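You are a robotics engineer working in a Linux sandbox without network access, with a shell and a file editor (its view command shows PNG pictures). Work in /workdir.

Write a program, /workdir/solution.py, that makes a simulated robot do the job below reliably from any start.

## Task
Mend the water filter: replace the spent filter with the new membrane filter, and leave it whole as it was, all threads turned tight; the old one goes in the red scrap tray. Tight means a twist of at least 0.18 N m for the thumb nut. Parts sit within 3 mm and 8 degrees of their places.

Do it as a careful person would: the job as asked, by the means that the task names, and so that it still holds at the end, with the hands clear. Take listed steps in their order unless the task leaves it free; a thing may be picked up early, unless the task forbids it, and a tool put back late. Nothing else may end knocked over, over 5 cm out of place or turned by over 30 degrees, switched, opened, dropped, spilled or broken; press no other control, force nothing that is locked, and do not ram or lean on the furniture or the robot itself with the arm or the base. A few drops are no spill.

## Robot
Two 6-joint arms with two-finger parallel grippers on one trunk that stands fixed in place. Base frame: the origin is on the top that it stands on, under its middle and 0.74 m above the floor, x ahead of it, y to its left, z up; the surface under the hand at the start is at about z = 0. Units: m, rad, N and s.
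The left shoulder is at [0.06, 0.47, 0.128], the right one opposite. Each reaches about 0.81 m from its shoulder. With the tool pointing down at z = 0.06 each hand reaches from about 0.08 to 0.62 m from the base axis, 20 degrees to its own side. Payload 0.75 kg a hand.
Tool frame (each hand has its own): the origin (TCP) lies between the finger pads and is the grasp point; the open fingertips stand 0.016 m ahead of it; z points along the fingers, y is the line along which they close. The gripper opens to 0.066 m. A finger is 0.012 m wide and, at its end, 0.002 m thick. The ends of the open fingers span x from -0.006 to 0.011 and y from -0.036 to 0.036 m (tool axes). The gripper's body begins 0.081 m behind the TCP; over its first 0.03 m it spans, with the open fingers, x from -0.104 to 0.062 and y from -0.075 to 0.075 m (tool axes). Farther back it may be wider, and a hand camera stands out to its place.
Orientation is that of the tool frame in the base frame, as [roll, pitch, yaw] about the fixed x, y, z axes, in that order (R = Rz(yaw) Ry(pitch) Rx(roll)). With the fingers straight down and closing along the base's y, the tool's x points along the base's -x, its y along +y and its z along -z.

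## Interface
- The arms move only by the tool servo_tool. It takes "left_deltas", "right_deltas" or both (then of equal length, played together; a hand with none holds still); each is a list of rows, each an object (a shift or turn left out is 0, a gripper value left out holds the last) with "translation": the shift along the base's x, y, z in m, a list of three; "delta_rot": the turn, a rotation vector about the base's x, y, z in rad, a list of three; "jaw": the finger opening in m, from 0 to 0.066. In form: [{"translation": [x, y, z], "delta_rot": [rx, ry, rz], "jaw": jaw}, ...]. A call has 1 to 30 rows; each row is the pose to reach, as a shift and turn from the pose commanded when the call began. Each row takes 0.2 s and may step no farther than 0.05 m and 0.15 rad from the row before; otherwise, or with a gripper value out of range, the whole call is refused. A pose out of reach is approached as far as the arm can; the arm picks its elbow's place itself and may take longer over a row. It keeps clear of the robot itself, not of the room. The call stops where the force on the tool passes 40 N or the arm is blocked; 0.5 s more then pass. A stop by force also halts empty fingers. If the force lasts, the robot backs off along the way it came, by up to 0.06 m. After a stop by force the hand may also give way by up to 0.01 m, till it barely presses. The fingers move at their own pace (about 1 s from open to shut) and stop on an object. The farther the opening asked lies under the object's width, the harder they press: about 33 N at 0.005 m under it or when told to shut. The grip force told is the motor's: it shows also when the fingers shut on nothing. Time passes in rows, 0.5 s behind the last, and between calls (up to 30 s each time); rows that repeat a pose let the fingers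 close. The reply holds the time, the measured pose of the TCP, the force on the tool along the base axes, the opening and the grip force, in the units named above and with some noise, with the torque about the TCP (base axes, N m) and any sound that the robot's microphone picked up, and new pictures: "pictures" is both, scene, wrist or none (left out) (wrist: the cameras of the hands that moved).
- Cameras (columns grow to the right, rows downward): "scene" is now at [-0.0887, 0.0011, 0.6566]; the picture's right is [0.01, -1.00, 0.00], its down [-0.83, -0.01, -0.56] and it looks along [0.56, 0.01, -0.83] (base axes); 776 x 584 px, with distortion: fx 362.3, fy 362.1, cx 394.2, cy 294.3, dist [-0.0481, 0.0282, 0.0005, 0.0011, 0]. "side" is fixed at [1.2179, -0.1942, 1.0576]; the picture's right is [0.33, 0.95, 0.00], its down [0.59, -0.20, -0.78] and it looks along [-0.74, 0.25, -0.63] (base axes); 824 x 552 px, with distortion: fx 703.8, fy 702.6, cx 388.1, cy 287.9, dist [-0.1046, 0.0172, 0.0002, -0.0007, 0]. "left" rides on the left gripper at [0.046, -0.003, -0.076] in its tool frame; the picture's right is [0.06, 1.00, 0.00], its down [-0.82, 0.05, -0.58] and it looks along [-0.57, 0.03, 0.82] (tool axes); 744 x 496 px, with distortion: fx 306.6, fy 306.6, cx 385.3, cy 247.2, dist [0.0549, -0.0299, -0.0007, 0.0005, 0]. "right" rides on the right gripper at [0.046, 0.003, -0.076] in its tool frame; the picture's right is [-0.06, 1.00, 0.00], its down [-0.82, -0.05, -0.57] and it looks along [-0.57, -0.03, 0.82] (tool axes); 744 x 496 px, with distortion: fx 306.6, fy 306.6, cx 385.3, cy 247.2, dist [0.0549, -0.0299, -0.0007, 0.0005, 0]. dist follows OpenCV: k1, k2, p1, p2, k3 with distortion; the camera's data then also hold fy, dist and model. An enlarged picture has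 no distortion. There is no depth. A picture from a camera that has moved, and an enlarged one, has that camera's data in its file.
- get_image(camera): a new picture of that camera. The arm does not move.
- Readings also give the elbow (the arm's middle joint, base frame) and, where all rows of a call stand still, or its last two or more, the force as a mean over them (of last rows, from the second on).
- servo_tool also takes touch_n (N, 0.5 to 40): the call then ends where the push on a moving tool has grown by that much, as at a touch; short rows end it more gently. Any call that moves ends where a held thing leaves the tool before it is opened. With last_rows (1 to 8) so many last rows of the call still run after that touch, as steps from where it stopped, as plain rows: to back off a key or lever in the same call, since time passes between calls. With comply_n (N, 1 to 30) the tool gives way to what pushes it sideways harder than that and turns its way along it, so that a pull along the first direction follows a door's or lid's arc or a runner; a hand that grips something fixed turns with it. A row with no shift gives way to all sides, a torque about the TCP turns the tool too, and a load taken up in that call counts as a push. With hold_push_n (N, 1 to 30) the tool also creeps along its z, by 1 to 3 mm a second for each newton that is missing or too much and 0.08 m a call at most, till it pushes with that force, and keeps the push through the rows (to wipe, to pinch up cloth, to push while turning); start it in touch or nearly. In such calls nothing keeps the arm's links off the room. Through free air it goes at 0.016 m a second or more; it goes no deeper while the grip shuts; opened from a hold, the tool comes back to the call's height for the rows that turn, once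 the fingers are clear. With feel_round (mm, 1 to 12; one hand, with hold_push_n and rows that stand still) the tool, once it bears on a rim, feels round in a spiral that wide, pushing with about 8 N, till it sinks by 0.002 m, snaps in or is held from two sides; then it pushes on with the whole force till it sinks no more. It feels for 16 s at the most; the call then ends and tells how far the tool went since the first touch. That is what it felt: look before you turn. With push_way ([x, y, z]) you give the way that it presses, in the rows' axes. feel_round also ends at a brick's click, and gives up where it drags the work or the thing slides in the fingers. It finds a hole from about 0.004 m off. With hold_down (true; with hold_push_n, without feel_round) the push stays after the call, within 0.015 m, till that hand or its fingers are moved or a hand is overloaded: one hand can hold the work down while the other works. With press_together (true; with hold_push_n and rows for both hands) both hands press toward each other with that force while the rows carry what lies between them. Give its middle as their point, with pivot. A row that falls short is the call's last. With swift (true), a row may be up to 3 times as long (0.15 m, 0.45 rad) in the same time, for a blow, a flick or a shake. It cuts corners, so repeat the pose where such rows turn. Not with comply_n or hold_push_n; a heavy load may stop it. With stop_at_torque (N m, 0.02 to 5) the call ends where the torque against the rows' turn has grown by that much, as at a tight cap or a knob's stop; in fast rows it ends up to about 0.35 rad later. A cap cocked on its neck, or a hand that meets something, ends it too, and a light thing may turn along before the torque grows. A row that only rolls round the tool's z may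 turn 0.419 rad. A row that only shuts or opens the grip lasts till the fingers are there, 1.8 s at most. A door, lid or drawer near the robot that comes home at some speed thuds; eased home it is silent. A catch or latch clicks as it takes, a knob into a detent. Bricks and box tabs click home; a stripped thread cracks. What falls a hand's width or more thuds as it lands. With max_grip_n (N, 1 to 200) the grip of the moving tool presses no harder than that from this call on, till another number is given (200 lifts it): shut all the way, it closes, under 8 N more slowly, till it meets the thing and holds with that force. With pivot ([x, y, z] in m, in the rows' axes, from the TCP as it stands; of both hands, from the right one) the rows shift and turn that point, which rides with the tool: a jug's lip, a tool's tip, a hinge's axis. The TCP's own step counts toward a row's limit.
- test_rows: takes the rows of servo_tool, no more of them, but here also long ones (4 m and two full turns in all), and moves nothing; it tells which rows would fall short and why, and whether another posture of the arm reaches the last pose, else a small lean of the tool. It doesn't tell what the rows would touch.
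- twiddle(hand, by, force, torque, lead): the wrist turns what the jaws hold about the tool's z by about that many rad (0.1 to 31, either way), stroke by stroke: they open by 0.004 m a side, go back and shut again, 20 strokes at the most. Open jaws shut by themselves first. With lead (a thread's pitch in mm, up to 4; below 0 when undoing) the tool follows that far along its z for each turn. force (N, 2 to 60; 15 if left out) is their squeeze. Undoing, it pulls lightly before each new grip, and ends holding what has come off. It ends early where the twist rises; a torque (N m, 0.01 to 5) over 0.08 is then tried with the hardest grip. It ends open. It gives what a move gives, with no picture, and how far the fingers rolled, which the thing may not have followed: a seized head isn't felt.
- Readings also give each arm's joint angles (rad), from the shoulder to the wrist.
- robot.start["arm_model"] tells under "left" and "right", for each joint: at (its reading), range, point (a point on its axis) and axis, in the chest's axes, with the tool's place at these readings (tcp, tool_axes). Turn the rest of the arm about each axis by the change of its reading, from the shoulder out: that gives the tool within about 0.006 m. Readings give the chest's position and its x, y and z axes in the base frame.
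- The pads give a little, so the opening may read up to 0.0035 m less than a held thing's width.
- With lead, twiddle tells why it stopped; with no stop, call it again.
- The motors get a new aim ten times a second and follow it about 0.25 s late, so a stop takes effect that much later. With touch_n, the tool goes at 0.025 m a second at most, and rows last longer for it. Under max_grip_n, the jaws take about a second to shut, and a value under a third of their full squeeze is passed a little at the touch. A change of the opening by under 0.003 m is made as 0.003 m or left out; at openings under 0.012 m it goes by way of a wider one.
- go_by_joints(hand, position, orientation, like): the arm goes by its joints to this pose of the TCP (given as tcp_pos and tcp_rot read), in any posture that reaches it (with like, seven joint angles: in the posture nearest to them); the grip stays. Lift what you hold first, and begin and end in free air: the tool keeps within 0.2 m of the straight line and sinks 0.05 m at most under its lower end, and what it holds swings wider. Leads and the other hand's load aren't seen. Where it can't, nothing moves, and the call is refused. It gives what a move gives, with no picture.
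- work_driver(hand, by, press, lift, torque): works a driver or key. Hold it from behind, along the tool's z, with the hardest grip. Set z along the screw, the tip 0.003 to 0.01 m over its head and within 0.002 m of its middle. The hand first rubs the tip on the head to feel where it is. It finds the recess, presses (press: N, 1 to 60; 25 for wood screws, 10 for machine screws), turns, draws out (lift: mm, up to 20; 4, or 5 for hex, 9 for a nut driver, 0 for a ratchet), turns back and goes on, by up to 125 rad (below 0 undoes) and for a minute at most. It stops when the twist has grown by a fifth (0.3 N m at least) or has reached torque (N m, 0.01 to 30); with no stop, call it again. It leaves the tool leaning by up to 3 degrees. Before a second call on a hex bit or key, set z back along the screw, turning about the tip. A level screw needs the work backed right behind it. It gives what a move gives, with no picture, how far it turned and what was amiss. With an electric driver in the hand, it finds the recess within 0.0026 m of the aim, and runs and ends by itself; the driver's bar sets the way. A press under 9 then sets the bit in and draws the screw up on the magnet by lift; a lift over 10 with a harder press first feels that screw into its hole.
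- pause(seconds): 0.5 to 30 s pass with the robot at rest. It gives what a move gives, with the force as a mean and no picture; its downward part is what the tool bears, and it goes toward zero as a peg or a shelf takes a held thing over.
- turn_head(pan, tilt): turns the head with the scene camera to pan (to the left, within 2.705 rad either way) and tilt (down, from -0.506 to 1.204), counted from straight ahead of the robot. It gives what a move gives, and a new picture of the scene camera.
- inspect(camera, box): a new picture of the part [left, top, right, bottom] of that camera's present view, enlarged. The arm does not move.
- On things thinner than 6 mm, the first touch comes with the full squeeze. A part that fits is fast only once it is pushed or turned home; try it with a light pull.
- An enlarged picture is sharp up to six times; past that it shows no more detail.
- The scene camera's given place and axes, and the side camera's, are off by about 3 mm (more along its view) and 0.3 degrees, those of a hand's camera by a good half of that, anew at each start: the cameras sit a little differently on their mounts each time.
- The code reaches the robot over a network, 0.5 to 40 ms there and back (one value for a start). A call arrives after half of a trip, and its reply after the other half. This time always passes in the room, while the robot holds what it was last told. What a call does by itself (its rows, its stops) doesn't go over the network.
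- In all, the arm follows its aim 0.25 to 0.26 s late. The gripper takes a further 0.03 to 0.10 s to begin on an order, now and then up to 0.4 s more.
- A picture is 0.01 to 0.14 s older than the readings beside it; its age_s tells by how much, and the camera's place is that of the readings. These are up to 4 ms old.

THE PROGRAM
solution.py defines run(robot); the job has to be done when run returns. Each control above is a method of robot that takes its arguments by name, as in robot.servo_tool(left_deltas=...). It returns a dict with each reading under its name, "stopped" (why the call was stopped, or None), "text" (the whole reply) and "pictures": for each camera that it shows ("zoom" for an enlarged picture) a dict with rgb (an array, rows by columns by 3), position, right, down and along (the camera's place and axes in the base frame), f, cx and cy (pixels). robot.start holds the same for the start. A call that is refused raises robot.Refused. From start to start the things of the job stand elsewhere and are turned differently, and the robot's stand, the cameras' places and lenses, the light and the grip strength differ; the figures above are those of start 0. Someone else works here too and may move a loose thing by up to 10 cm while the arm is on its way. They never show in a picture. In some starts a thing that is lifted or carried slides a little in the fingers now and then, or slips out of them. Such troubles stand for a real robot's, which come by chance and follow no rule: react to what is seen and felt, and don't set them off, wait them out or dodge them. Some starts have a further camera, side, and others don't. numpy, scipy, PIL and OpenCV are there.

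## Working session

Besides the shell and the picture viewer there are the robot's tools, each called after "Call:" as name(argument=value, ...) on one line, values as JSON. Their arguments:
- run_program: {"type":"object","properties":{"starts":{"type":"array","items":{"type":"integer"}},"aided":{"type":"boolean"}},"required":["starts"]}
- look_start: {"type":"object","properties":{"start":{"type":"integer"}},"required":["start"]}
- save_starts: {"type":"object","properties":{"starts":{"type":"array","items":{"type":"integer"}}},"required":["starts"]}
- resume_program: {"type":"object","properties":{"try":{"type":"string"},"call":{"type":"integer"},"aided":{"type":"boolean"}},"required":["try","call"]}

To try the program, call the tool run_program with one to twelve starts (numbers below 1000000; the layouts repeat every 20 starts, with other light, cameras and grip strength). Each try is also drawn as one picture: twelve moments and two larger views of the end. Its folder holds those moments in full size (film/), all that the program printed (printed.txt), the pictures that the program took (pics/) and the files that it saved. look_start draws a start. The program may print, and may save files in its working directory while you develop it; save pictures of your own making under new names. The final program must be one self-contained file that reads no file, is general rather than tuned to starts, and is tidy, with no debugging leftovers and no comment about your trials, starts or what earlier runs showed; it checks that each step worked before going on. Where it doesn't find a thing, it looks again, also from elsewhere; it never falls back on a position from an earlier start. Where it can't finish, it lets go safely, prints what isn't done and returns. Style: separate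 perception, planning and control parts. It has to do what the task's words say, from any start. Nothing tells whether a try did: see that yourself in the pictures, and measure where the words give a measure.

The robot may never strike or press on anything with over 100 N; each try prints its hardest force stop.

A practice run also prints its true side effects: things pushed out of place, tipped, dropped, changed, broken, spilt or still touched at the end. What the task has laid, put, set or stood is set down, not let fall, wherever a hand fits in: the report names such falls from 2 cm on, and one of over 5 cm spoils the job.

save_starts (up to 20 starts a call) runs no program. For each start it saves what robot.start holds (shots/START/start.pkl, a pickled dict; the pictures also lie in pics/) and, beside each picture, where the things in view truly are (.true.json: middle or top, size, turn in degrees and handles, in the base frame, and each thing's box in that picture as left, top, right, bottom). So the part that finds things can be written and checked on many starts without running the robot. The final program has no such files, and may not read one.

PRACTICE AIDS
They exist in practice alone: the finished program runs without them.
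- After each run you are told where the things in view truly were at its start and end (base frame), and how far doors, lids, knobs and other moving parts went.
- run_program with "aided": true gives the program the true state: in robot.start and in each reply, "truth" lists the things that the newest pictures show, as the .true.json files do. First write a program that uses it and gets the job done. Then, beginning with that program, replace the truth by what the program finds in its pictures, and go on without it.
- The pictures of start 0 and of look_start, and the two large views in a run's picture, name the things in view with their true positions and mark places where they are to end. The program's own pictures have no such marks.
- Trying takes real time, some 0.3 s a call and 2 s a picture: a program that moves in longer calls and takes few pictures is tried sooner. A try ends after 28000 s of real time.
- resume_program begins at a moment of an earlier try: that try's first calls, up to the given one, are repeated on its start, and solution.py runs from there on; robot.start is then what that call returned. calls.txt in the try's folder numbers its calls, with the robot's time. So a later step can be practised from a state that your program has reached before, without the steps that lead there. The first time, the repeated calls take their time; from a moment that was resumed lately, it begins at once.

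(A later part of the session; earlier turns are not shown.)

```bash
cd /workdir; cat src/f_plan.py; cat src/z_dev.py
```

```text
# ======================================================================================
# Planning: grips, free ways, and places to put parts down
# ======================================================================================

PAD, FINGERTIPS = np.array([0.0025, 0.0, 0.009]), np.array([0.0037, 0.0, 0.0163])
FINGER_ROOM = 0.016
HOVER = 0.045
TRAVEL_SPEED, TRAVEL_ROOM = 0.13, 0.015


def keep_outs(scene):
    """The robot's own mast and shoulders, and the leaflet that leans back beyond the board."""
    robot = mast_foot_solids() + [Round([(0.04, 0), (0.04, 0.8)], "hidden", pose((0.015, 0, 0)), False)]
    robot += [Round([(0.10, 0), (0.10, 0.2)], "hidden", pose((0.06, 0.47 * sign, 0)), False) for sign in (-1, 1)]
    beyond = Hull([(MAT_SIZE[0] / 2 + x, y, z) for x, z in ((0.005, 0), (0.165, 0.28), (0.6, 0.28), (0.6, 0))
                   for y in (-0.8, 0.8)], "hidden", False)
    return [Body("robot", robot), Body("beyond the board", [beyond], scene.board.place)]


def ground_of(scene):
    """The table, with the board on it."""
    return Body("ground", [block(3, 3, -0.1, 0, "hidden", traced=False), *scene.board.solids], scene.board.place)


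def across(first, second, height):
    """The upright frame midway between two points, with its y along the line to the first."""
    middle, line = (first + second) / 2, first - second
    return upright((*middle[:2], height), np.arctan2(-line[0], line[1]))


def lift_of(part):
    """How far a part is lifted to be clear of its seat."""
    return max(HOVER, part.entry.height - part.seat[2, 3] + 0.025)


def drawn_back(tool, distance):
    """The tool, shifted upwards in the plane of its fingers."""
    closing = tool[:3, 1]
    return shifted(tool, distance * unit(EZ - closing * closing[2]))


class Groping:
    """Where to feel next for a seat that is not quite where it is seen; each miss rules some places out.
    A place is a shift along x and y, and the shift that a turn gives to the part's openings."""

    def __init__(self, entry):
        self.entry = entry
        spread = np.outer(np.linspace(0.3, 1.5, 400), [1, 1, 0.6 * (entry.span > 0)]) * MM
        self.places = np.random.default_rng(0).normal(size=spread.shape) * spread
        self.odds = np.ones(len(spread))
        self.scale = np.array([1, 1, entry.span])

    def enters(self, tried):
        x, y, spin = np.moveaxis(np.abs(tried[..., None, :] - self.places), -1, 0)
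        return 1 / (1 + (np.hypot(x + spin, y) / self.entry.play) ** 4)

    def next_step(self):
        x, y, spin = self.places[np.argmax(self.enters(self.places) @ self.odds)]
        return np.array([x, y, 0, 0, 0, spin / (self.entry.span or 1)])

    def missed(self, step):
        self.odds *= 1 - 0.8 * self.enters(step[[0, 1, 5]] * self.scale)


class Planner:
    def __init__(self, scene, arm):
        self.scene, self.arm = scene, arm
        self.rack_points = scene.rack.skin()
        self.gripper = Body("gripper", gripper_solids())
        self.gripper_points = self.gripper.skin(0.02)

    def load(self, opening, part=None, hold=None):
        """What moves with the tool, as bodies in the tool's frame."""
        bodies = [Body("hand", gripper_solids() + finger_bulk(opening))]
        return bodies + ([Body(part.name, part.solids, hold)] if part else [])

    def clearance(self, tools, load, without=(), ground=True, also=()):
        """The least distance from the load to anything else, for each pose of the tool."""
        things = [part for part in self.scene.parts if part.state in (FITTED, LOOSE) and part not in without]
        things += also
        points = np.vstack([apply(self.scene.rack.place, self.rack_points)]
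                           + [apply(part.place, part.points) for part in things]
                           + [apply(arm.pose, self.gripper_points) for arm in self.scene.arms if arm is not self.arm])
        corners = np.vstack([apply(body.place, body.skin(0.04)) for body in load])
        walls = keep_outs(self.scene) + [ground_of(self.scene)] * ground
        least = []
        for tool in tools:
            near = apply(inverse(tool), points[norm(points - tool[:3, 3]) < 0.25])
            least.append(min([body.distance(near).min(initial=1.0) for body in load]
                             + [wall.distance(apply(tool, corners)).min() for wall in walls]))
        return np.array(least)

    def reaches(self, tool, lift=0.0, bend=FAIR_BEND):
        return all(self.arm.chain.posture(raised(tool, height), bend=bend) is not None for height in {lift, 0.0})

    def inwards(self, tool):
        return unit((self.arm.chain.points[BASE] - tool[:3, 3]) * (1, 1, 0))

    def outward_heading(self, point):
        """The heading at which the wrist need not roll."""
        return float(np.arctan2(*(point - self.arm.chain.points[BASE])[1::-1]))

    def within_reach(self, tool):
        """The pose, drawn towards the shoulder as far as is needed to reach it."""
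        nearer = (shifted(tool, self.inwards(tool) * distance) for distance in np.arange(0, 0.12, 0.015))
        return next(filter(self.reaches, nearer), tool)

    def way_out(self, loaded):
        """A pose above the present one, or None. Where the reach ends the hand leans; a loaded one only a little."""
        tool = self.arm.pose
        axis = np.cross(EZ, self.inwards(tool))
        if loaded:
            options = [(raised(tool, HOVER * share), lean) for share, lean in ((1, 0), (1, 4), (0.6, 0), (1, 8), (0.3, 0))]
        else:
            options = [(drawn_back(tool, HOVER), lean) for lean in range(0, 30, 4)]
        return next(filter(self.reaches, (nudged(goal, np.r_[0, 0, 0, axis * lean * DEG]) for goal, lean in options)), None)

    def grip(self, part, places, heading, awkward=False):
        """The tool's pose in the part's frame that serves at all these places, or None. It leans as little
        as it can, and at the last place its camera looks as nearly along the heading as it can."""
        ways = np.arange(0, 360, 15) if part.round else (90, 270)
        leans = np.arange(-60, 65, 5) if awkward else np.arange(-35, 40, 5)
        sways = np.arange(-60, 70, 10) if awkward and part.grasp.pipe else [0]
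        options = []
        for way, lean, sway in grid(ways, leans, sways) * DEG:
            rotation = turn(EY * sway) @ pointing_down(way) @ turn(-EY * lean)
            grip = pose(EZ * part.grasp.height, rotation) @ pose(EZ * (-2 * MM if sway else part.grasp.depth) - PAD)
            askew = abs(np.arcsin((places[0] @ grip)[2, 1]))
            astray = abs(wrapped(heading_of(places[-1] @ grip) - heading))
            cost = abs(lean) + 0.05 * (lean < 0) + 2 * askew + 0.2 * astray
            options += [(cost, EASY_BEND, grip), (cost + 0.2, FAIR_BEND, grip)]
        load = self.load(part.grasp.width + FINGER_ROOM)
        for _, bend, grip in sorted(options, key=lambda option: option[0]):
            tools = [place @ grip for place in places]
            if all(self.reaches(tool, lift_of(part), bend) for tool in tools) and self.roomy(tools, load, part):
                return grip
        return None

    def roomy(self, tools, load, part):
        """Whether the gripper's body has room at these poses and above them, and the fingers just above them."""
        corners = np.vstack([solid.corners for solid in load[0].solids])
        return (ground_of(self.scene).distance(np.vstack([apply(tool, corners) for tool in tools])).min() > -3 * MM
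                and self.clearance(tools + [drawn_back(tool, HOVER) for tool in tools], [self.gripper]).min() > 0.008
                and self.clearance([drawn_back(tool, 0.008) for tool in tools], load, [part], False).min() > 0.002)

    def slides(self, bar):
        """The shifts, shortest first, that take the bar over the top it lies on to where it can be gripped."""
        scene = self.scene
        things = scene.bodies([bar]) + keep_outs(scene)
        outline = apply(raised(bar.place, MM), bar.points[::8])
        gaps = lambda shift: np.array([thing.distance(outline + shift).min() for thing in things])
        least = np.minimum(gaps(0) - 0.5 * MM, 3 * MM)
        tool = bar.place @ pose(EZ * bar.grasp.height, pointing_down(np.pi / 2)) @ pose(-PAD)
        shifts = grid(np.arange(-14, 15) * 0.005, np.arange(-6, 7) * 0.03, [0])
        for shift in sorted(shifts, key=lambda shift: norm(shift * (1, 0.5, 0))):
            if ((scene.mat_margin(bar.centre + shift) > 0.015) == (bar.place[2, 3] > MAT_TOP / 2)
                    and self.clearance([shifted(tool, shift)], [self.gripper], [bar])[0] > 0.016
                    and all(np.all(gaps(shift * share) > least) for share in (0.25, 0.5, 0.75, 1))):
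                yield shift

    def hook(self, bar, shift):
        """The tool's pose in the bar's frame, with the shut fingertips at a hole, that serves for this shift."""
        around = np.arange(0, 360, 45) * DEG
        options = grid(SLOT_YS, around, around, np.arange(0, 40, 5) * DEG)
        for y, heading, way, lean in sorted(options, key=lambda option: option[3] + 3 * abs(option[0])):
            rotation = turn(lean * turn(EZ * way)[:, 0]) @ pointing_down(heading)
            hook = pose((0, y, BAR_SIZE[2]), rotation) @ pose(-FINGERTIPS)
            tools = [bar.place @ hook, shifted(bar.place @ hook, shift)]
            if all(self.reaches(tool, HOVER) for tool in tools) and self.roomy(tools, self.load(0), bar):
                return hook
        return None

    def route(self, goal, load, without=()):
        """Joint angles that take the load to the goal: straight, over the top, or in front of the rack."""
        start = self.arm.pose
        room = min(TRAVEL_ROOM, 0.75 * self.clearance([start, goal], load, without).min())
        if room < -1 * MM:
            raise Trouble(f"the {self.arm.side} hand is not free to travel")
        options = [[goal]]
        for rise in (-1.0, 0.0, 0.03, 0.06, 0.10, 0.15, 0.20):
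            height = max(start[2, 3], goal[2, 3]) + rise
            high = [self.within_reach(raised(tool, max(height - tool[2, 3], 0))) for tool in (start, goal)]
            options += [[high[0], goal], [high[1], goal], high + [goal]]
            for lane in self.scene.rack.place[0, 3] - np.array([0.072, 0.10, 0.13]):
                ahead = [shifted(tool, EX * min(lane - tool[0, 3], 0)) for tool in high]
                options += [[high[0], *ahead, high[1], goal], [high[0], ahead[0], high[1], goal],
                            [high[0], ahead[1], high[1], goal]]
        known = {}
        length = lambda stops: sum(0.03 * (step > MM) + step for step in
                                   norm(np.diff([tool[:3, 3] for tool in [start] + stops], axis=0)))
        for stops in sorted(options, key=length):
            path = [(start, self.arm.joints)]
            for stop in stops:
                if stop is not goal and norm(difference(stop, path[-1][0])) < MM:
                    continue
                key = (path[-1][0].round(5).tobytes(), stop.round(5).tobytes())
                if key not in known:
                    line = self.arm.path_to(stop, TRAVEL_SPEED, path[-1])
                    clear = line and self.clearance([tool for tool, _ in line], load, without).min() >= room
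                    known[key] = line if clear else None
                if known[key] is None:
                    break
                path += known[key] + known[key][-1:] * (stop is not goal)
            else:
                return [joints for _, joints in path[1:]]
        raise Trouble(f"the {self.arm.side} hand has no free way to {goal[:3, 3].round(3)}")

    def viewpoint(self, point, headings, load):
        """A free pose of the tool from which its camera looks down at a point, along one of these headings."""
        for height, back in ((0.06, 0.04), (0.06, 0.01), (0.12, 0.04), (0.20, 0.06)):
            for heading in headings:
                tool = pose(point + EZ * height, pointing_down(heading)) @ pose(EX * back)
                if self.reaches(tool) and self.clearance([tool], load)[0] > TRAVEL_ROOM:
                    return tool
        raise Trouble(f"the {self.arm.side} hand has no view of {point.round(3)}")

    def parking(self, part, grip, taken=()):
        """A free place for a part where this grip can set it down; 'taken' are things yet to be put down."""
        scene = self.scene
        liked = apply(scene.rack.place, part.lay_by)
        others = [scene.rack, scene.ring(), *taken, *scene.loose(), *keep_outs(scene)]
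        outline = part.points[::max(len(part.points) // 60, 1)]
        options = []
        for x, y, spin in grid(np.arange(-0.24, 0.06, 0.01), np.arange(-0.45, 0.46, 0.01),
                               [0] if part is scene.bar else [0, -np.pi / 2, np.pi / 2, np.pi]):
            place = scene.board.place @ upright((x, y, 0), spin - heading_of(grip) * part.round)
            margins = scene.mat_margin(apply(place, outline))
            if margins.min() > 0.006 or margins.max() < -0.025:
                place[2, 3] = MAT_TOP * (margins.min() > 0)
                hard_to_see = margins.min() < 0 and part.material != "black"
                options.append((norm(place[:2, 3] - liked[:2]) + 0.01 * abs(spin) + 0.12 * hard_to_see, len(options), place))
        load = self.load(part.grasp.width + FINGER_ROOM)
        for _, _, place in sorted(options):
            points, tool = apply(place, outline), place @ grip
            if (all(thing.distance(points).min() > 0.018 for thing in others) and self.reaches(tool, 2 * HOVER, EASY_BEND)
                    and self.clearance([tool, drawn_back(tool, HOVER)], load, ground=False, also=taken).min() > 0.014):
                return place
        raise Trouble(f"there is no room to put the {part.name} down")


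import pickle, time, os, glob, traceback
def fmt(v,k=1e3): return '['+' '.join('%.1f'%(x*k) for x in np.ravel(v))+']'
def fpose(e): return fmt(e[:3])+fmt(e[3:],1/DEG)
class Rec:
    def __init__(s, robot):
        s._r=robot; s.start=robot.start; s.Refused=robot.Refused; s.n=0; s.tag=''; s.t0=time.time(); s.clock=robot.start['clock']; s.truth=None
        s._keep('start',{},robot.start)
    def _keep(s,name,kw,r):
        q={k:v for k,v in r.items() if k!='pictures'}
        q['pictures']={c:{k:(v if k!='rgb' else cv2.imencode('.png',v)[1]) for k,v in p.items()} for c,p in (r.get('pictures') or {}).items()}
        with open('log.pkl','ab') as f: pickle.dump((s.n,s.tag,name,kw,q),f)
        s.last=r; s.clock=r.get('clock',s.clock)
        if r.get('pictures'): s.truth=r.get('truth')
    def __getattr__(s,name):
        def call(**kw):
            r=getattr(s._r,name)(**kw); s.n+=1
            s._keep(name,kw,r)
            if r.get('stopped') or r.get('heard'): T('     !!',name,r.get('stopped'),r.get('heard'))
            return r
        return call
REC=None; JOB=None
def T(*a):
    with open('trace.txt','a') as f: print('#%d t%.0f'%(REC.n,REC.clock),*a,file=f)
import builtins
def print(*a,**k):
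    builtins.print(*a,**k)
    if not k and REC: T('PRINT',*a)
def state(job):
    S=job.scene
    d=dict(colours=[p.material for p in S.filters],board=S.board.place,rack=S.rack.place,parts={p.name:(p.place,p.state) for p in S.parts},
           scene={k:v for k,v in vars(S).items() if isinstance(v,(float,int,np.ndarray))},room=[b.place for b in job.bar_room],
           job={k:v for k,v in vars(job).items() if isinstance(v,(float,int,np.ndarray,set))})
    for side,h in job.hands.items():
        plain=lambda o:{k:v for k,v in vars(o).items() if isinstance(v,(float,bool,str,np.ndarray))}
        d[side]=dict(hand=plain(h),held=h.held and h.held.name,arm=plain(h.arm),chain=plain(h.arm.chain),lag=plain(h.arm.lag))
    return d
def restore(job,d):
    S=job.scene; S.stock(d['colours']); S.board.place=d['board']; S.rack.place=d['rack']; vars(S).update(d['scene']); vars(job).update(d.get('job',{}))
    for p in S.parts: p.place,p.state=d['parts'][p.name]
    job.bar_room=[S.bar.stand_in(p) for p in d['room']]
    for side,h in job.hands.items():
        e=d[side]; h.hold=None; vars(h).update(e['hand']); h.held=([p for p in S.parts if p.name==e['held']]+[None])[0]
        vars(h.arm).update(e['arm']); vars(h.arm.chain).update(e['chain']); vars(h.arm.lag).update(e['lag'])
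TRUE={'spent filter':'spent filter','new filter':'new membrane filter','clamp bar':'clamp bar','scrap tray':'red scrap tray','white filter':'sediment filter','blue filter':'carbon filter','green filter':'polishing filter'}
def vs_truth(part):
    name=TRUE.get(part.name) or part.name.split(' ',1)[1]
    tr=[t for t in REC.truth or [] if t['name']==name]; rk=[t for t in REC.truth or [] if t['name']=='blue kit board']
    if not tr or not rk: return part.name+':-'
    c=part.centre-np.r_[JOB.scene.board.place[:2,3]-rk[0]['centre'][:2],0]
    t=min(tr,key=lambda t:norm(np.array(t['centre'])-c))
    return '%s err%s z%.1f tilt %.1f/%s'%(part.name,fmt(c-t['centre']),part.place[2,3]*1e3,part.tilt/DEG,t['tilt'])+('' if part.round and 'filter' not in name else ' yaw %.1f/%.0f'%(yaw_of(part.place)/DEG,t['yaw']+90))
def hook(cls,name,after):
    f=getattr(cls,name)
    def g(s,*a,**k):
        arm=s.arm if hasattr(s,'arm') else s
        pre=arm.pose if hasattr(arm,'pose') else None
        if name=='locate':
            with open('looks.pkl','ab') as fh: pickle.dump((REC.n,s.side,[p.name for p in (a[1] if len(a)>1 else ())],state(JOB)),fh)
        r=f(s,*a,**k); after(s,a,k,r,pre); return r
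    setattr(cls,name,g)
def a_locate(h,a,k,r,pre):
    S=h.scene; parts=list(a[1] if len(a)>1 else ())+[h.held]*(h.held is not None)
    T(h.side[0],'look',r,'%.2f/%d'%agreement(h.outlines,[b for b in S.bodies() if b is not h.held]),'corr',fpose(difference(h.arm.pose,pre)),'|',*['%s %.2f/%d;'%(vs_truth(p),*agreement(h.outlines,[p])) for p in parts],
      *(['hold',fpose(difference(h.hold,h.hold0))] if h.held and getattr(h,'hold0',None) is not None else []))
def rel(arm): return fmt(arm.pose[:3,3]-JOB.scene.rack.place[:3,3])
def install():
    hook(Hand,'locate',a_locate)
    hook(Arm,'move',lambda s,a,k,r,p:T(s.side[0],'move',rel(s),'miss',fpose(difference(a[0],s.pose))))
    hook(Arm,'settle',lambda s,a,k,r,p:T(s.side[0],'settle',fpose(difference(a[0]@pose(a[1]),p@pose(a[1]))),'->',fpose(difference(a[0]@pose(a[1]),s.pose@pose(a[1])))))
    hook(Arm,'push',lambda s,a,k,r,p:T(s.side[0],'push',a[0][2],'moved',fpose(difference(s.pose,p)),rel(s),'F',s.force,'w',s.width))
    hook(Arm,'grip',lambda s,a,k,r,p:T(s.side[0],'grip',a,'moved',fpose(difference(s.pose,p)),'w',s.width))
    hook(Arm,'wind',lambda s,a,k,r,p:T(s.side[0],'wind %.2f'%a[0],'lag %.1f'%((a[0]-s.winding)*1e3),'Tz',s.torque[2],'twist %.3f'%s.twist(),'moved',fmt((s.pose-p)[:3,3]),rel(s),'w',s.width))
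    hook(Groping,'missed',lambda s,a,k,r,p:T('   MISSED',fpose(a[0])))
    hook(Scene,'find',lambda s,a,k,r,p:T('   find',r,a[1].state,vs_truth(a[1])))
    hook(Scene,'read_label',lambda s,a,k,r,p:T('   label +-%.0f'%(r/DEG),vs_truth(s.fresh)))
    hook(Job,'recover',lambda s,a,k,r,p:T('   recovered'))
    hook(Hand,'go',lambda s,a,k,r,p:T(s.side[0],'go',rel(s.arm),'miss',fpose(difference(a[0],s.arm.pose)),'q',s.arm.joints.round(2),'lean %.0f'%(angle_between(-s.arm.pose[:3,2],EZ)/DEG)))
    hook(Hand,'close_on',lambda s,a,k,r,p:setattr(s,'hold0',s.hold))
def dev_run(robot,until=99):
    global REC,JOB
    REC=Rec(robot); install(); first=0
    number=int(os.getcwd().split('start')[-1].split('_')[0]); os.makedirs('/workdir/ck',exist_ok=True)
    if robot.start['clock']>0.5:
        cks=[pickle.load(open(f,'rb')) for f in glob.glob(f'/workdir/ck/{number}_*.ck')]
        key=lambda c:abs(c['clock']-robot.start['clock'])+1e3*norm(np.array(c['at'])-np.r_[robot.start['left_tcp_pos'],robot.start['right_tcp_pos']])
        ck=min(cks,key=key); print('resume',ck['step'],ck['n'],key(ck))
        REC.start=pickle.load(open(f'/workdir/ck/{number}.start','rb')); JOB=Job(REC); restore(JOB,ck['state']); first=ck['step']; REC.n=ck['n']
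    else:
        pickle.dump(dict(robot.start),open(f'/workdir/ck/{number}.start','wb')); JOB=Job(REC)
    for k,(text,step,args) in list(enumerate(JOB.steps()))[first:until]:
        T('=====',k,text)
        try: ok=JOB.perform(text,step,args)
        except Exception as e:
            T(traceback.format_exc()); print('CRASH',k,text,repr(e)); break
        if not ok: print('FAILED',k,text); JOB.give_up(); break
        if k in (15,): REC.get_image(camera='scene')
        r=REC.pause(seconds=0.5)
        pickle.dump(dict(step=k+1,n=REC.n,clock=r['clock'],at=np.r_[r['left_tcp_pos'],r['right_tcp_pos']],state=state(JOB)),open(f'/workdir/ck/{number}_{os.path.basename(os.getcwd())[:3]}_{k+1}.ck','wb'))
        T('checkpoint',k+1)
    print('calls',REC.n,'clock',REC.clock,'real %.0f'%(time.time()-REC.t0))
```

```bash
cd /workdir; cat src/e_arm.py; tail -5 solution.py; sed -n 355,365p runs/012_start56/calls.txt | cut -c1-200
```

```text
# ======================================================================================
# Control: the soft arms. Their readings are corrected by what the hand cameras show
# ======================================================================================

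JOINTS = [0, 1, 3, 4, 5, 6]
BASE, SHOULDER, ELBOW, FOREARM, WRIST, ROLL = range(6)
STIFFNESS = np.array([45.0, 125.0, 225.0, 10.0, 37.0, 10.0])
# The elbow's bend: the least on any move, on the planned way, and at a planned grip
LEAST_BEND, FAIR_BEND, EASY_BEND = 0.25, 0.45, 0.65
LEAST_WRIST, ROLL_RANGE = 0.35, 2.9
WIDE_OPEN, ROW_TIME, MOST_ROWS = 0.066, 0.2, 30


class Trouble(Exception):
    """A step that did not work."""


class Chain:
    """The joints of one arm, with what is wrong in them: joint zeros, link lengths and a local rest."""

    SPREAD = np.r_[[3 * DEG] * 6, [5 * MM] * 3, [1.5 * MM] * 9, [0.7 * MM] * 3, [0.15 * DEG] * 3]
    LOCAL = slice(18, 24)

    def __init__(self, model, chest, sign):
        self.sign = sign
        self.zero = np.array(model["at"])[JOINTS]
        self.limits = np.array(model["range"])[JOINTS]
        self.points = apply(chest, np.array(model["point"])[JOINTS])
        self.axes = unit(np.array(model["axis"])[JOINTS]) @ chest[:3, :3].T
        self.tool = chest @ pose(model["tcp"], Rotation.from_matrix(np.array(model["tool_axes"]).T).as_matrix())
        self.errors = np.zeros(len(self.SPREAD))
        self.cover = np.diag(self.SPREAD ** 2)

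    def forward(self, joints, true=True):
        """The tool's pose, and how it changes with each error (the first six: with each joint)."""
        errors = self.errors if true else np.zeros_like(self.errors)
        rotation, shift = np.eye(3), errors[6:9].copy()
        points, axes, links = [], [], [rotation]
        for number, angle in enumerate(joints + errors[:6] - self.zero):
            points.append(rotation @ self.points[number] + shift)
            axes.append(rotation @ self.axes[number])
            rotation = rotation @ turn(self.axes[number] * angle)
            shift = points[-1] - rotation @ self.points[number]
            if number in (1, 2, 5):
                shift = shift + rotation @ errors[6 + 3 * len(links):9 + 3 * len(links)]
                links.append(rotation)
        tool = pose(shift, rotation) @ self.tool
        axes = np.array(axes)
        slopes = np.hstack([np.vstack([np.cross(axes, tool[:3, 3] - points).T, axes.T]),
                            np.vstack([np.hstack(links), np.zeros((3, 12))]), np.eye(6)])
        return nudged(tool, errors[self.LOCAL]), slopes

    def solve(self, goal, joints, true=True):
        """The joint angles near the given ones that put the tool at the goal, or None."""
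        for _ in range(25):
            tool, slopes = self.forward(joints, true)
            miss, slopes = difference(goal, tool), slopes[:, :6]
            if norm(miss) < 2e-6:
                return joints
            step = np.linalg.solve(slopes.T @ slopes + 1e-6 * np.eye(6), slopes.T @ miss)
            joints = joints + step * min(1.0, 0.35 / np.abs(step).max())
        return None

    def posture(self, goal, near=None, bend=LEAST_BEND):
        """Comfortable joint angles for a goal, or None."""
        if near is None:
            azimuth = np.arctan2(*(goal[:3, 3] - self.points[BASE])[1::-1])
            near = np.array([-self.sign * azimuth, 0.3, 1.1, 0, 1.5, self.sign * wrapped(heading_of(goal) - azimuth)])
        joints = self.solve(goal, near)
        if joints is None or joints[ELBOW] < bend or joints[WRIST] < LEAST_WRIST:
            return None
        return joints if np.all(np.abs(joints - self.limits.mean(axis=1)) < np.ptp(self.limits, axis=1) / 2 - 0.05) else None

    def line(self, start, joints, goal, count):
        """Poses and joint angles along a straight line, eased in and out; None if out of reach."""
        last = self.posture(goal, joints if norm(difference(goal, start)[3:]) < 0.5 else None)
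        last = self.posture(goal) if last is None else last
        if last is None:
            return None
        spin = self.sign * (last[ROLL] - joints[ROLL] - last[BASE] + joints[BASE])
        spin += wrapped(yaw_of(goal[:3, :3] @ start[:3, :3].T) - spin)
        tip = turn_vector(turn(-EZ * spin) @ goal[:3, :3] @ start[:3, :3].T)
        path = []
        for share in np.sin(np.linspace(0, np.pi / 2, count + 1)[1:]) ** 2:
            tool = pose(start[:3, 3] + share * (goal - start)[:3, 3],
                        turn(EZ * spin * share) @ turn(tip * share) @ start[:3, :3])
            found = self.solve(tool, path[-1][1] if path else joints)
            if found is None or np.any((found < self.limits[:, 0]) | (found > self.limits[:, 1])):
                return None
            path.append((tool, found))
        return path

    def travel(self, joints_moved):
        """The local rest is forgotten as the arm leaves the place where it was seen."""
        keep = np.ones(len(self.errors))
        keep[self.LOCAL] = np.exp(-0.03 - 1.5 * norm(joints_moved[:5]) - 0.4 * abs(joints_moved[5]))
        self.errors = self.errors * keep
        self.cover = self.cover * np.outer(keep, keep) + np.diag((1 - keep ** 2) * self.SPREAD ** 2)

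    def doubt(self, joints):
        """How far the tool may be from where it is believed, as a covariance."""
        slopes = self.forward(joints)[1]
        return slopes @ self.cover @ slopes.T

    def distrust(self):
        """What has been learnt may be wrong."""
        self.cover = self.cover + np.diag((0.25 * self.SPREAD) ** 2)

    def learn(self, joints, seen, cover):
        """Takes in that, all told, the tool is at this pose, with this covariance."""
        doubt = self.doubt(joints)
        gain = self.cover @ self.forward(joints)[1].T @ np.linalg.inv(doubt)
        for _ in range(4):
            self.errors = self.errors + gain @ difference(seen, self.forward(joints)[0])
        self.cover = self.cover + gain @ (cover - doubt) @ gain.T
        self.cover = (self.cover + self.cover.T) / 2


class Lag:
    """How far the joints stay behind their aims: by a sag under load, and by friction against their way."""

    SAG = np.array([0, 0.049, 0.018, 0, 0, 0])
    FRICTION = np.array([2.5, 18.5, 5.5, 1.5, 3.3, 3.0]) * 1e-3
    SCATTER = np.array([1.5, 2.0, 3.0, 2.2, 2.3, 2.4]) * 1e-3
    DRIFT = np.array([0.1, 1.0, 0.5, 0.5, 0.5, 0.2]) * 1e-3

    def __init__(self):
        self.bias, self.friction = np.zeros(6), self.FRICTION.copy()
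        self.cover = np.array([np.diag([4 * drift, 0.25 * friction]) ** 2
                               for drift, friction in zip(self.DRIFT, self.FRICTION)])

    @staticmethod
    def loaded(slopes):
        """The shoulder's friction grows with its lever."""
        return np.r_[1, 0.11 + abs(slopes[2, SHOULDER]) / 0.47, 1, 1, 1, 1]

    def expected(self, slopes, way):
        return self.SAG * slopes[2, :6] + self.bias + self.friction * self.loaded(slopes) * way

    def new_load(self):
        self.cover[:, 0, 0] += (5 * self.DRIFT) ** 2

    def learn(self, slopes, way, surprise):
        """Takes in by how much the joints that moved stayed further behind than expected."""
        for joint in np.flatnonzero((way != 0) & (np.abs(surprise) < 0.03)):
            cover = self.cover[joint] + np.diag([self.DRIFT[joint], 0.03 * self.FRICTION[joint]]) ** 2
            row = np.array([1, (way * self.loaded(slopes))[joint]])
            gain = cover @ row / (row @ cover @ row + self.SCATTER[joint] ** 2)
            self.bias[joint] += gain[0] * surprise[joint]
            self.friction[joint] = max(self.friction[joint] + gain[1] * surprise[joint], 0)
            self.cover[joint] = cover - np.outer(gain, row @ cover)


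class Arm:
    """Moves one hand. Poses are true ones; the joints' lag and wanted forces are fed forward."""

    def __init__(self, robot, side, arms):
        self.robot, self.side, self.arms = robot, side, arms
        arms.append(self)
        self.sign = 1 if side == "left" else -1
        chest = pose(robot.start["chest position"], np.array(robot.start["chest axes"]).T)
        self.chain = Chain(robot.start["arm_model"][side], chest, self.sign)
        self.lag = Lag()
        self.heard = ""
        self.joints = np.array(robot.start[f"{side}_joint angles"])[JOINTS]
        self.read(robot.start)
        self.aim, self.anchored = self.joints.copy(), False
        self.told_mount = inverse(self.told(self.joints)) @ View(robot.start["pictures"][side]).told

    @property
    def pose(self):
        return self.chain.forward(self.joints)[0]

    def told(self, joints):
        return self.chain.forward(joints, true=False)[0]

    def read(self, reply):
        value = lambda name: np.array(reply[f"{self.side}_{name}"], float)
        told = pose(value("tcp_pos"), Rotation.from_euler("xyz", value("tcp_rot")).as_matrix())
        joints = self.blend(told, value("joint angles")[JOINTS])
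        self.chain.travel(joints - self.joints)
        self.joints = joints
        self.force, self.torque = value("force"), value("torque")
        self.width = float(value("grip_width"))
        self.heard += str(reply.get("heard") or "")

    def call(self, tool, aim, **arguments):
        """Runs a tool that leaves the motors at this aim. A stop on the way changes the aims of all arms."""
        try:
            reply = tool(**arguments)
        except self.robot.Refused as refusal:
            raise Trouble(f"a move of the {self.side} arm was refused: {refusal}") from refusal
        self.read(reply)
        self.aim = aim
        if reply.get("stopped"):
            for arm in self.arms:
                arm.aim, arm.anchored = arm.aim_for(arm.joints), False
            raise Trouble(f"the {self.side} arm was {reply['stopped']}")

    def blend(self, told, joints):
        """The joint angles that suit both the told pose and the coarser told angles."""
        tool, slopes = self.chain.forward(joints, true=False)
        weights = np.r_[1, 1, 1, 0.15, 0.15, 0.15]
        slopes = slopes[:, :6] * weights[:, None]
        miss = difference(told, tool) * weights
        return joints + np.linalg.solve(slopes.T @ slopes + 0.05 ** 2 * np.eye(6), slopes.T @ miss)

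    def picture(self):
        return View(self.robot.get_image(camera=self.side)["pictures"][self.side])

    def aim_for(self, joints, way=0.0):
        return joints + self.lag.expected(self.chain.forward(joints)[1], way)

    def anchor(self):
        """Gives the motors a known aim, from which all later rows count. The hand must be in free air."""
        aim = self.aim_for(self.joints)
        told = self.told(aim)
        self.call(self.robot.go_by_joints, aim, hand=self.side, position=told[:3, 3].tolist(),
                  orientation=Rotation.from_matrix(told[:3, :3]).as_euler("xyz").tolist(),
                  like=np.insert(aim, 2, 0).tolist())
        self.anchored = True

    def play(self, aims, jaw=None):
        """Sends joint aims to the motors as rows of tool poses, in steps that the rows allow."""
        steps = []
        for last, aim in zip([self.aim] + aims, aims):
            step = difference(self.told(aim), self.told(last))
            if np.abs(aim - last)[:ROLL].max() < 1e-9:
                count = abs(aim - last)[ROLL] / 0.41
            else:
                count = max(norm(step[:3]) / 0.045, norm(step[3:]) / 0.135, abs(aim - last)[ROLL] / 0.2)
            count = max(int(np.ceil(count)), 1)
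            steps += [last + (aim - last) * (k + 1) / count for k in range(count)]
        for batch in np.array_split(steps, -(-len(steps) // MOST_ROWS)):
            base = self.told(self.aim)
            rows = [difference(self.told(aim), base) for aim in batch]
            rows = [{"translation": row[:3].tolist(), "delta_rot": row[3:].tolist()} for row in rows]
            if jaw is not None:
                rows[0]["jaw"] = float(np.clip(jaw, 0, WIDE_OPEN))
            self.call(self.robot.servo_tool, batch[-1], **{f"{self.side}_deltas": rows})

    def follow(self, path, jaw=None, free=True, insist=0.0):
        """Runs through joint angles; each aim leads by the friction of the joints that move.
        A joint that has not yielded to its present lead keeps up to 'insist' more of it."""
        aims, reached, way = [], self.joints, np.zeros(6)
        for joints in path:
            moving = np.abs(joints - reached) > 6e-4
            way = np.where(moving, np.sign(joints - reached), way)
            reached = np.where(moving, joints, reached)
            more = np.clip(way * (self.aim - self.aim_for(self.joints, way)), 0, insist) if insist else 0
            aims.append(self.aim_for(reached, way) + way * more)
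        before = self.joints
        self.play(aims + aims[-1:], jaw)
        if free and self.anchored:
            slopes = self.chain.forward(self.joints)[1]
            surprise = self.aim - self.joints - self.lag.expected(slopes, way)
            self.lag.learn(slopes, way * (np.abs(self.joints - before) > 2e-3), surprise)

    def path_to(self, goal, speed, start=None):
        """Poses and joint angles, one for each row, along a straight line from (pose, joints) to the goal."""
        tool, joints = start or (self.pose, self.joints)
        last = self.chain.posture(goal)
        swing = max(norm(difference(goal, tool)[3:]), 0 if last is None else abs(last - joints)[ROLL])
        count = int(np.ceil(max(norm((goal - tool)[:3, 3]) / (speed * ROW_TIME), swing / 0.1, 1)))
        return self.chain.line(tool, joints, goal, count + (count > 1))

    def move(self, goal, speed=0.05, jaw=None, free=True):
        path = self.path_to(goal, speed)
        if path is None:
            raise Trouble(f"the {self.side} hand cannot reach {goal[:3, 3].round(3)}")
        self.follow([joints for _, joints in path], jaw, free)

    def miss(self, goal, point, tolerance):
        """How far a point of the tool and its axes are from the goal, in tolerances, and the slopes of that."""
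        tool, slopes = self.chain.forward(self.joints)
        slopes = slopes[:, :6].copy()
        slopes[:3] += np.cross(slopes[3:].T, tool[:3, :3] @ point).T
        return difference(goal @ pose(point), tool @ pose(point)) / tolerance, slopes / tolerance[:, None]

    def settle(self, goal, point, tolerance, tries=8):
        """Small corrections, by as few joints as will do, till a point of the tool is where the goal has it.
        Tells whether it already was."""
        for attempt in range(tries):
            miss, slopes = self.miss(goal, point, tolerance)
            if max(norm(miss[:2]), abs(miss[2]), norm(miss[3:5]), abs(miss[5])) < 1:
                return attempt == 0
            choices = []
            for used in itertools.product((0, 1), repeat=6):
                columns = slopes * used
                step = np.linalg.solve(columns.T @ columns + np.eye(6) / 0.05 ** 2, columns.T @ miss)
                scatter = np.sum((columns * Lag.SCATTER) ** 2)
                choices.append((norm(miss - columns @ step) ** 2 + 0.5 * scatter + 1e3 * (not any(used)), step))
            self.follow([self.joints + min(choices, key=lambda choice: choice[0])[1]], insist=0.008 * (attempt > 0))
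        return False

    def pushing(self, force):
        """The aim at which the tool pushes with this force. The shoulder drives and the other joints brace."""
        strain = self.chain.forward(self.joints)[1][:3, :6].T @ force / STIFFNESS
        return self.aim_for(self.joints, np.eye(6)[SHOULDER] * np.sign(strain)) + strain

    def push(self, force, rows=2):
        """Builds up a force. Where nothing resists, the tool moves on by about 2 mm for each newton."""
        start, aim = self.pushing(force * 1e-3), self.pushing(force)
        self.play([start + (aim - start) * (k + 1) / rows for k in range(rows)] + [aim])

    def before_push(self, place, depth):
        """From where a push of this depth, which swings the arm about its shoulder, brings a load to a place."""
        tool, slopes = self.chain.forward(self.joints)
        arc = slopes[:, SHOULDER].copy()
        arc[:3] += np.cross(arc[3:], (place - tool)[:3, 3])
        return nudged(place, arc * depth / arc[2])

    def grip(self, width):
        """Takes the strain off the joints and moves the fingers."""
        rest = self.aim_for(self.joints)
        if np.abs(rest - self.aim).max() > 2e-3:
            self.play([rest])
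        self.play([self.aim], width)

    @property
    def winding(self):
        """The angle of the last joint; it grows as the tool turns clockwise, seen from above."""
        return -self.sign * self.joints[ROLL]

    def wind(self, winding, force=np.zeros(3), dwell=0):
        """Turns the last joint alone while the tool pushes with a force, and stays there for some rows."""
        start = self.pushing(force)
        self.play([start] + [np.r_[start[:ROLL], -self.sign * winding]] * (1 + dwell))

    def twist(self):
        """The clockwise torque on what the fingers hold, by the motor's torque and by the joint's lag."""
        lag = self.sign * (self.joints - self.aim)[ROLL] * STIFFNESS[ROLL]
        return (lag + self.torque[2]) / 2 - self.lag.friction[ROLL] * STIFFNESS[ROLL]


def pointing_down(heading):
    """A tool rotation with the fingers straight down. At heading 0 the hand's camera looks ahead."""
    return turn(EZ * heading) @ np.diag([-1.0, 1.0, -1.0])


def heading_of(tool):
    return float(np.arctan2(-tool[0, 1], tool[1, 1]))

    restore(job,pickle.load(open('/workdir/ck/56_012_8.ck','rb'))['state'])
    for h in job.hands.values(): h.arm.read(now); h.arm.anchor()
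    S.bar.state=LOST; job.recover(False)
    ok=job.perform('bar',job.fit_bar,()); print('RESULT',ok); job.clear_hands()
def run(robot): dev_run(robot,99)
355 534.4 s go_by_joints
356 535.1 s servo_tool
357 536.4 s servo_tool
358 538.0 s servo_tool
359 538.7 s go_by_joints
360 543.9 s servo_tool
361 543.9 s get_image
362 544.3 s get_image
363 544.5 s inspect
364 550.0 s get_image
365 552.6 s get_image
```

Call:
resume_program(try="012_start56", call=360, aided=true)

```text
start 56: the program ran to its end; ended at 654 s after 65 calls; force stops 0; side effects: none; picture: runs/013_start56/film.png
truly, at the start (base frame, m): sediment filter middle [0.32, 0.09, 0.098], turned -90.0 degrees; carbon filter middle [0.32, 0.027, 0.098], turned -90.0 degrees; new membrane filter middle [0.348, -0.227, 0.084], turned -24.0 degrees; polishing filter middle [0.32, -0.099, 0.098], turned -90.0 degrees; clamp bar middle [0.32, -0.005, 0.153], turned -90.0 degrees; thumb nut middle [0.32, 0.145, 0.166], turned -90.0 degrees; pipe link middle [0.32, 0.058, 0.175], turned -90.0 degrees; thumb nut middle [0.32, -0.155, 0.166], turned -90.0 degrees; pipe link middle [0.32, -0.068, 0.175], turned -90.0 degrees; spent filter middle [0.32, -0.036, 0.098], turned -90.0 degrees; filter scrap top [0.31, 0.263, 0.013], turned -90.0 degrees; filter rack middle [0.32, -0.005, 0.093], turned -90.0 degrees; blue kit board middle [0.31, -0.005, 0.012], turned -90.0 degrees; red scrap tray middle [0.31, 0.263, 0.027], turned -90.0 degrees; filter leaflet middle [0.581, 0.331, 0.133], turned -90.0 degrees
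truly, at the end (base frame, m): sediment filter middle [0.319, 0.089, 0.098], turned -90.0 degrees; carbon filter middle [0.319, 0.026, 0.098], turned -90.0 degrees; new membrane filter middle [0.319, -0.037, 0.098], turned -91.0 degrees; polishing filter middle [0.318, -0.1, 0.098], turned -90.0 degrees; clamp bar middle [0.319, -0.007, 0.153], turned -90.0 degrees; thumb nut middle [0.349, 0.406, 0.009], turned -45.0 degrees; pipe link middle [0.109, 0.195, 0.017], turned -90.0 degrees; thumb nut middle [0.347, -0.416, 0.009], turned -144.0 degrees; pipe link middle [0.188, -0.265, 0.026], turned -90.0 degrees; spent filter middle [0.309, 0.264, 0.088], turned -90.0 degrees; filter scrap top [0.31, 0.263, 0.013], turned -90.0 degrees; red scrap tray middle [0.31, 0.263, 0.027], turned -90.0 degrees; filter leaflet middle [0.581, 0.331, 0.133], turned -90.0 degrees
While trying to bar: the right hand has no grip on the clamp bar.
RESULT True
```

```bash
cd /workdir; cut -c1-220 runs/013_start56/trace.txt | head -80
```

```text
#5 t545    find True loose clamp bar:-
#5 t545    recovered
#6 t557 r go [-104.3 21.9 78.4] miss [0.5 -1.7 0.7][0.1 -0.2 0.2] q [ 1.27  0.57  1.23 -0.04  1.33 -0.26] lean 5
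#7 t557 r look True 0.84/392 corr [0.3 -0.5 0.1][-0.1 0.0 -0.1] | clamp bar err[-0.1 -0.4 -0.5] z9.0 tilt 0.0/0 yaw -0.5/0 0.96/196;
#8 t560 r move [-101.1 20.1 40.5] miss [0.6 -0.4 -0.9][-0.2 0.0 -0.2]
#9 t560 r look True 0.83/308 corr [-0.1 -0.2 0.1][0.0 -0.0 -0.0] | clamp bar err[-0.0 -0.3 -0.5] z9.0 tilt 0.0/0 yaw -0.6/0 0.96/188;
#9 t560 r settle [0.6 -0.2 -1.1][-0.2 0.0 -0.2] -> [0.6 -0.2 -1.1][-0.2 0.0 -0.2]
#10 t562 r move [-100.8 20.3 33.8] miss [0.6 -0.5 0.4][-0.2 0.0 -0.3]
#12 t564 r settle [0.6 -0.6 0.4][-0.2 0.0 -0.3] -> [-0.2 0.3 -1.0][0.2 0.4 0.0]
#13 t565 r move [-100.3 19.4 26.2] miss [0.1 0.4 0.0][0.2 0.3 -0.0]
#14 t567 r move [-113.5 20.2 29.5] miss [-6.7 -0.4 -3.2][-0.4 0.6 0.2]
#15 t569 r move [-117.2 22.2 73.7] miss [-0.7 -2.0 0.6][0.1 0.2 0.0]
#16 t574 r go [-81.1 -364.5 300.8] miss [1.5 1.5 -0.8][-0.0 0.6 -0.1] q [ 0.48 -0.48  1.78  0.04  1.85  0.49] lean 1
#18 t574    find True loose clamp bar:-
#18 t574 PRINT While trying to bar: the right hand has no grip on the clamp bar.
#19 t574    recovered
#20 t585 r go [-109.8 22.5 76.9] miss [-0.4 -0.8 2.0][0.3 -0.2 0.1] q [ 1.28  0.62  1.15 -0.03  1.43 -0.29] lean 5
#21 t585 r look True 0.84/393 corr [0.2 -0.3 0.1][0.0 0.0 -0.2] | clamp bar err[0.1 -0.5 -0.5] z9.0 tilt 0.0/0 yaw 1.2/2 0.95/198;
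#22 t588 r move [-108.1 22.5 39.5] miss [0.1 -0.8 -0.5][0.2 -0.1 -0.2]
#23 t588 r look True 0.91/299 corr [0.2 -0.3 -0.4][0.0 0.0 0.0] | clamp bar err[0.1 -0.6 -0.5] z9.0 tilt 0.0/0 yaw 1.2/2 0.93/188;
#23 t588 r settle [-0.1 -0.5 -0.1][0.1 -0.1 -0.2] -> [-0.1 -0.5 -0.1][0.1 -0.1 -0.2]
#24 t589 r move [-107.8 22.4 35.5] miss [-0.0 -0.8 -1.5][0.1 -0.1 -0.1]
#25 t590 r settle [-0.0 -0.8 -1.5][0.1 -0.1 -0.1] -> [0.1 -0.0 -0.4][0.3 -0.2 -0.1]
#26 t591 r move [-108.0 21.6 26.9] miss [0.2 0.0 -0.9][0.2 -0.1 -0.2]
#27 t593 r move [-113.9 19.9 26.5] miss [-3.9 1.7 -0.5][0.1 0.3 0.1]
#28 t594 r move [-117.6 19.4 70.7] miss [0.7 0.4 0.7][0.0 0.2 0.0]
#29 t599 r go [-79.4 -362.1 300.7] miss [-0.2 -0.8 -0.7][0.0 0.3 -0.1] q [ 0.48 -0.46  1.77  0.04  1.85  0.49] lean 0
#31 t599    find True loose clamp bar:-
#32 t607 r go [-107.8 -12.2 73.7] miss [-0.2 -0.1 -2.0][-0.6 0.2 -0.1] q [ 1.21  0.42  1.51  0.08  1.14 -0.4 ] lean 6
#33 t607 r look True 0.93/758 corr [0.2 0.0 0.1][-0.1 0.0 0.1] | clamp bar err[-0.3 -0.4 -0.5] z9.0 tilt 0.0/0 yaw 2.3/2 1.00/398;
#34 t610 r move [-107.3 -12.2 37.3] miss [-0.3 -0.5 1.0][0.2 0.0 -0.2]
#35 t610 r look True 0.93/719 corr [-0.0 -0.1 0.2][-0.1 -0.0 -0.0] | clamp bar err[-0.3 -0.3 -0.5] z9.0 tilt 0.0/0 yaw 2.3/2 0.98/442;
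#35 t610 r settle [-0.2 -0.3 0.7][0.2 0.1 -0.2] -> [-0.2 -0.3 0.7][0.2 0.1 -0.2]
#36 t611 r move [-107.1 -13.2 27.0] miss [-0.6 0.6 -0.3][0.2 -0.1 -0.1]
#38 t613 r settle [-0.6 0.6 -0.3][0.2 -0.1 -0.1] -> [0.1 0.6 -0.1][0.1 -0.3 0.3]
#40 t615 r grip (0,) moved [0.2 0.3 0.1][0.2 0.1 0.1] w 0.0376
#41 t617 r move [-107.8 -14.1 74.8] miss [0.3 1.2 5.0][0.4 -0.3 0.3]
#42 t617 r look True 0.85/275 corr [0.1 -0.1 -0.1][0.1 -0.1 -0.1] | clamp bar err[0.4 0.1 0.7] z57.2 tilt 0.6/0 yaw 1.9/2 0.98/432; hold [0.2 0.1 -0.4][-0.3 -0.1 0.1]
#43 t622 r go [-0.5 1.5 216.7] miss [0.6 0.2 1.8][0.2 -0.3 0.1] q [ 1.02  0.66  0.61  0.1   1.82 -0.5 ] lean 5
#44 t622 r look True 0.99/258 corr [-0.3 -0.1 0.1][-0.0 0.1 0.0] | clamp bar err[0.3 -0.4 -0.2] z199.3 tilt 0.3/0 yaw -0.9/-1 0.92/403; hold [0.2 0.0 -0.5][-0.1 -0.1 0.0]
#45 t627 l go [4.6 261.6 236.3] miss [-0.7 -1.6 -0.3][-0.1 -0.1 -0.1] q [ 0.71 -0.07  1.63 -0.03  1.56 -0.85] lean 0
#46 t627 l look True 0.82/799 corr [0.5 0.5 -0.2][-0.0 0.1 0.0] | clamp bar err[-0.4 -0.6 -0.0] z199.4 tilt 0.3/0 yaw -1.0/-1 0.93/173;
#47 t630 r move [1.0 1.7 192.2] miss [-1.4 -0.3 5.1][0.7 -0.3 -0.0]
#48 t630 r look True 0.94/274 corr [-0.3 -0.1 0.2][-0.0 0.0 0.1] | clamp bar err[0.3 -0.3 0.4] z174.9 tilt 0.2/0 yaw -0.5/0 0.95/413; hold [0.2 0.0 -0.4][-0.2 -0.3 0.0]
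#49 t630 l look True 0.77/758 corr [0.5 -0.4 -0.0][-0.1 0.0 0.0] | clamp bar err[0.2 -0.3 -0.7] z174.7 tilt 0.2/0 yaw -0.5/0 0.86/189;
#50 t632 r settle [-1.0 0.0 5.3][0.5 -0.4 -0.1] -> [-0.2 0.0 -0.9][-0.2 -0.3 -0.1]
#51 t634 r push -3.0 moved [1.5 0.3 -8.1][-0.7 0.3 0.2] [1.7 1.4 190.4] F [-1.6 -2.5 -0.7] w 0.0376
#52 t635 r push -3.0 moved [-0.3 0.7 -7.5][-0.7 0.3 -0.1] [1.4 2.2 182.9] F [-4.1 -5.6 -2. ] w 0.0376
#53 t635 r look True 0.90/296 corr [0.2 -0.0 -0.1][0.1 -0.0 0.0] | clamp bar err[-0.3 -0.6 -0.3] z165.1 tilt 0.7/1 yaw -0.4/0 0.90/383; hold [0.1 0.1 -0.3][-0.1 -0.6 0.1]
#54 t636 r move [1.7 1.2 173.4] miss [-0.1 0.8 0.4][0.1 0.1 -0.1]
#55 t637 r move [1.4 1.3 165.8] miss [0.2 0.7 2.0][0.2 -0.0 0.0]
#56 t638 r push -3.0 moved [0.0 0.0 -0.1][0.1 -0.1 0.0] [1.4 1.3 165.8] F [ 0.5  2.7 10.7] w 0.0376
#57 t639 r push -5.0 moved [-0.0 -0.0 -0.0][0.1 -0.0 0.0] [1.4 1.3 165.8] F [ 6.7 13.8 21. ] w 0.0376
#58 t640 r push -8.0 moved [0.0 0.0 -0.1][-0.0 -0.1 0.0] [1.4 1.3 165.7] F [ 6.1 11.5 25.6] w 0.0376
#59 t640 r look True 0.92/468 corr [-0.2 -0.1 0.1][0.0 0.0 -0.0] | clamp bar err[-0.7 -0.5 0.2] z148.7 tilt 0.3/0 yaw -0.4/0 0.95/274; hold [0.1 0.0 -0.8][0.0 -0.5 0.1]
#61 t642 r grip (0.0531,) moved [-0.7 -1.1 0.0][0.4 -0.3 0.0] w 0.0536
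#62 t643 r move [0.2 -0.7 215.2] miss [-0.1 0.8 -4.4][-0.5 0.3 0.2]
#63 t643 r look True 0.96/775 corr [-0.2 -0.1 0.1][-0.0 0.0 -0.0] | clamp bar err[0.2 0.3 -0.1] z148.4 tilt 0.0/0 yaw -0.4/0 0.99/257;
#63 t643 PRINT RESULT True
#64 t649 l go [-79.2 377.3 299.7] miss [0.2 -0.3 0.3][-0.2 -0.1 0.0] q [ 0.54 -0.49  1.8  -0.04  1.81  0.56] lean 0
#65 t654 r go [-79.6 -363.6 299.6] miss [0.6 0.5 0.4][-0.0 0.0 -0.0] q [ 0.47 -0.47  1.78  0.05  1.85  0.49] lean 0
```

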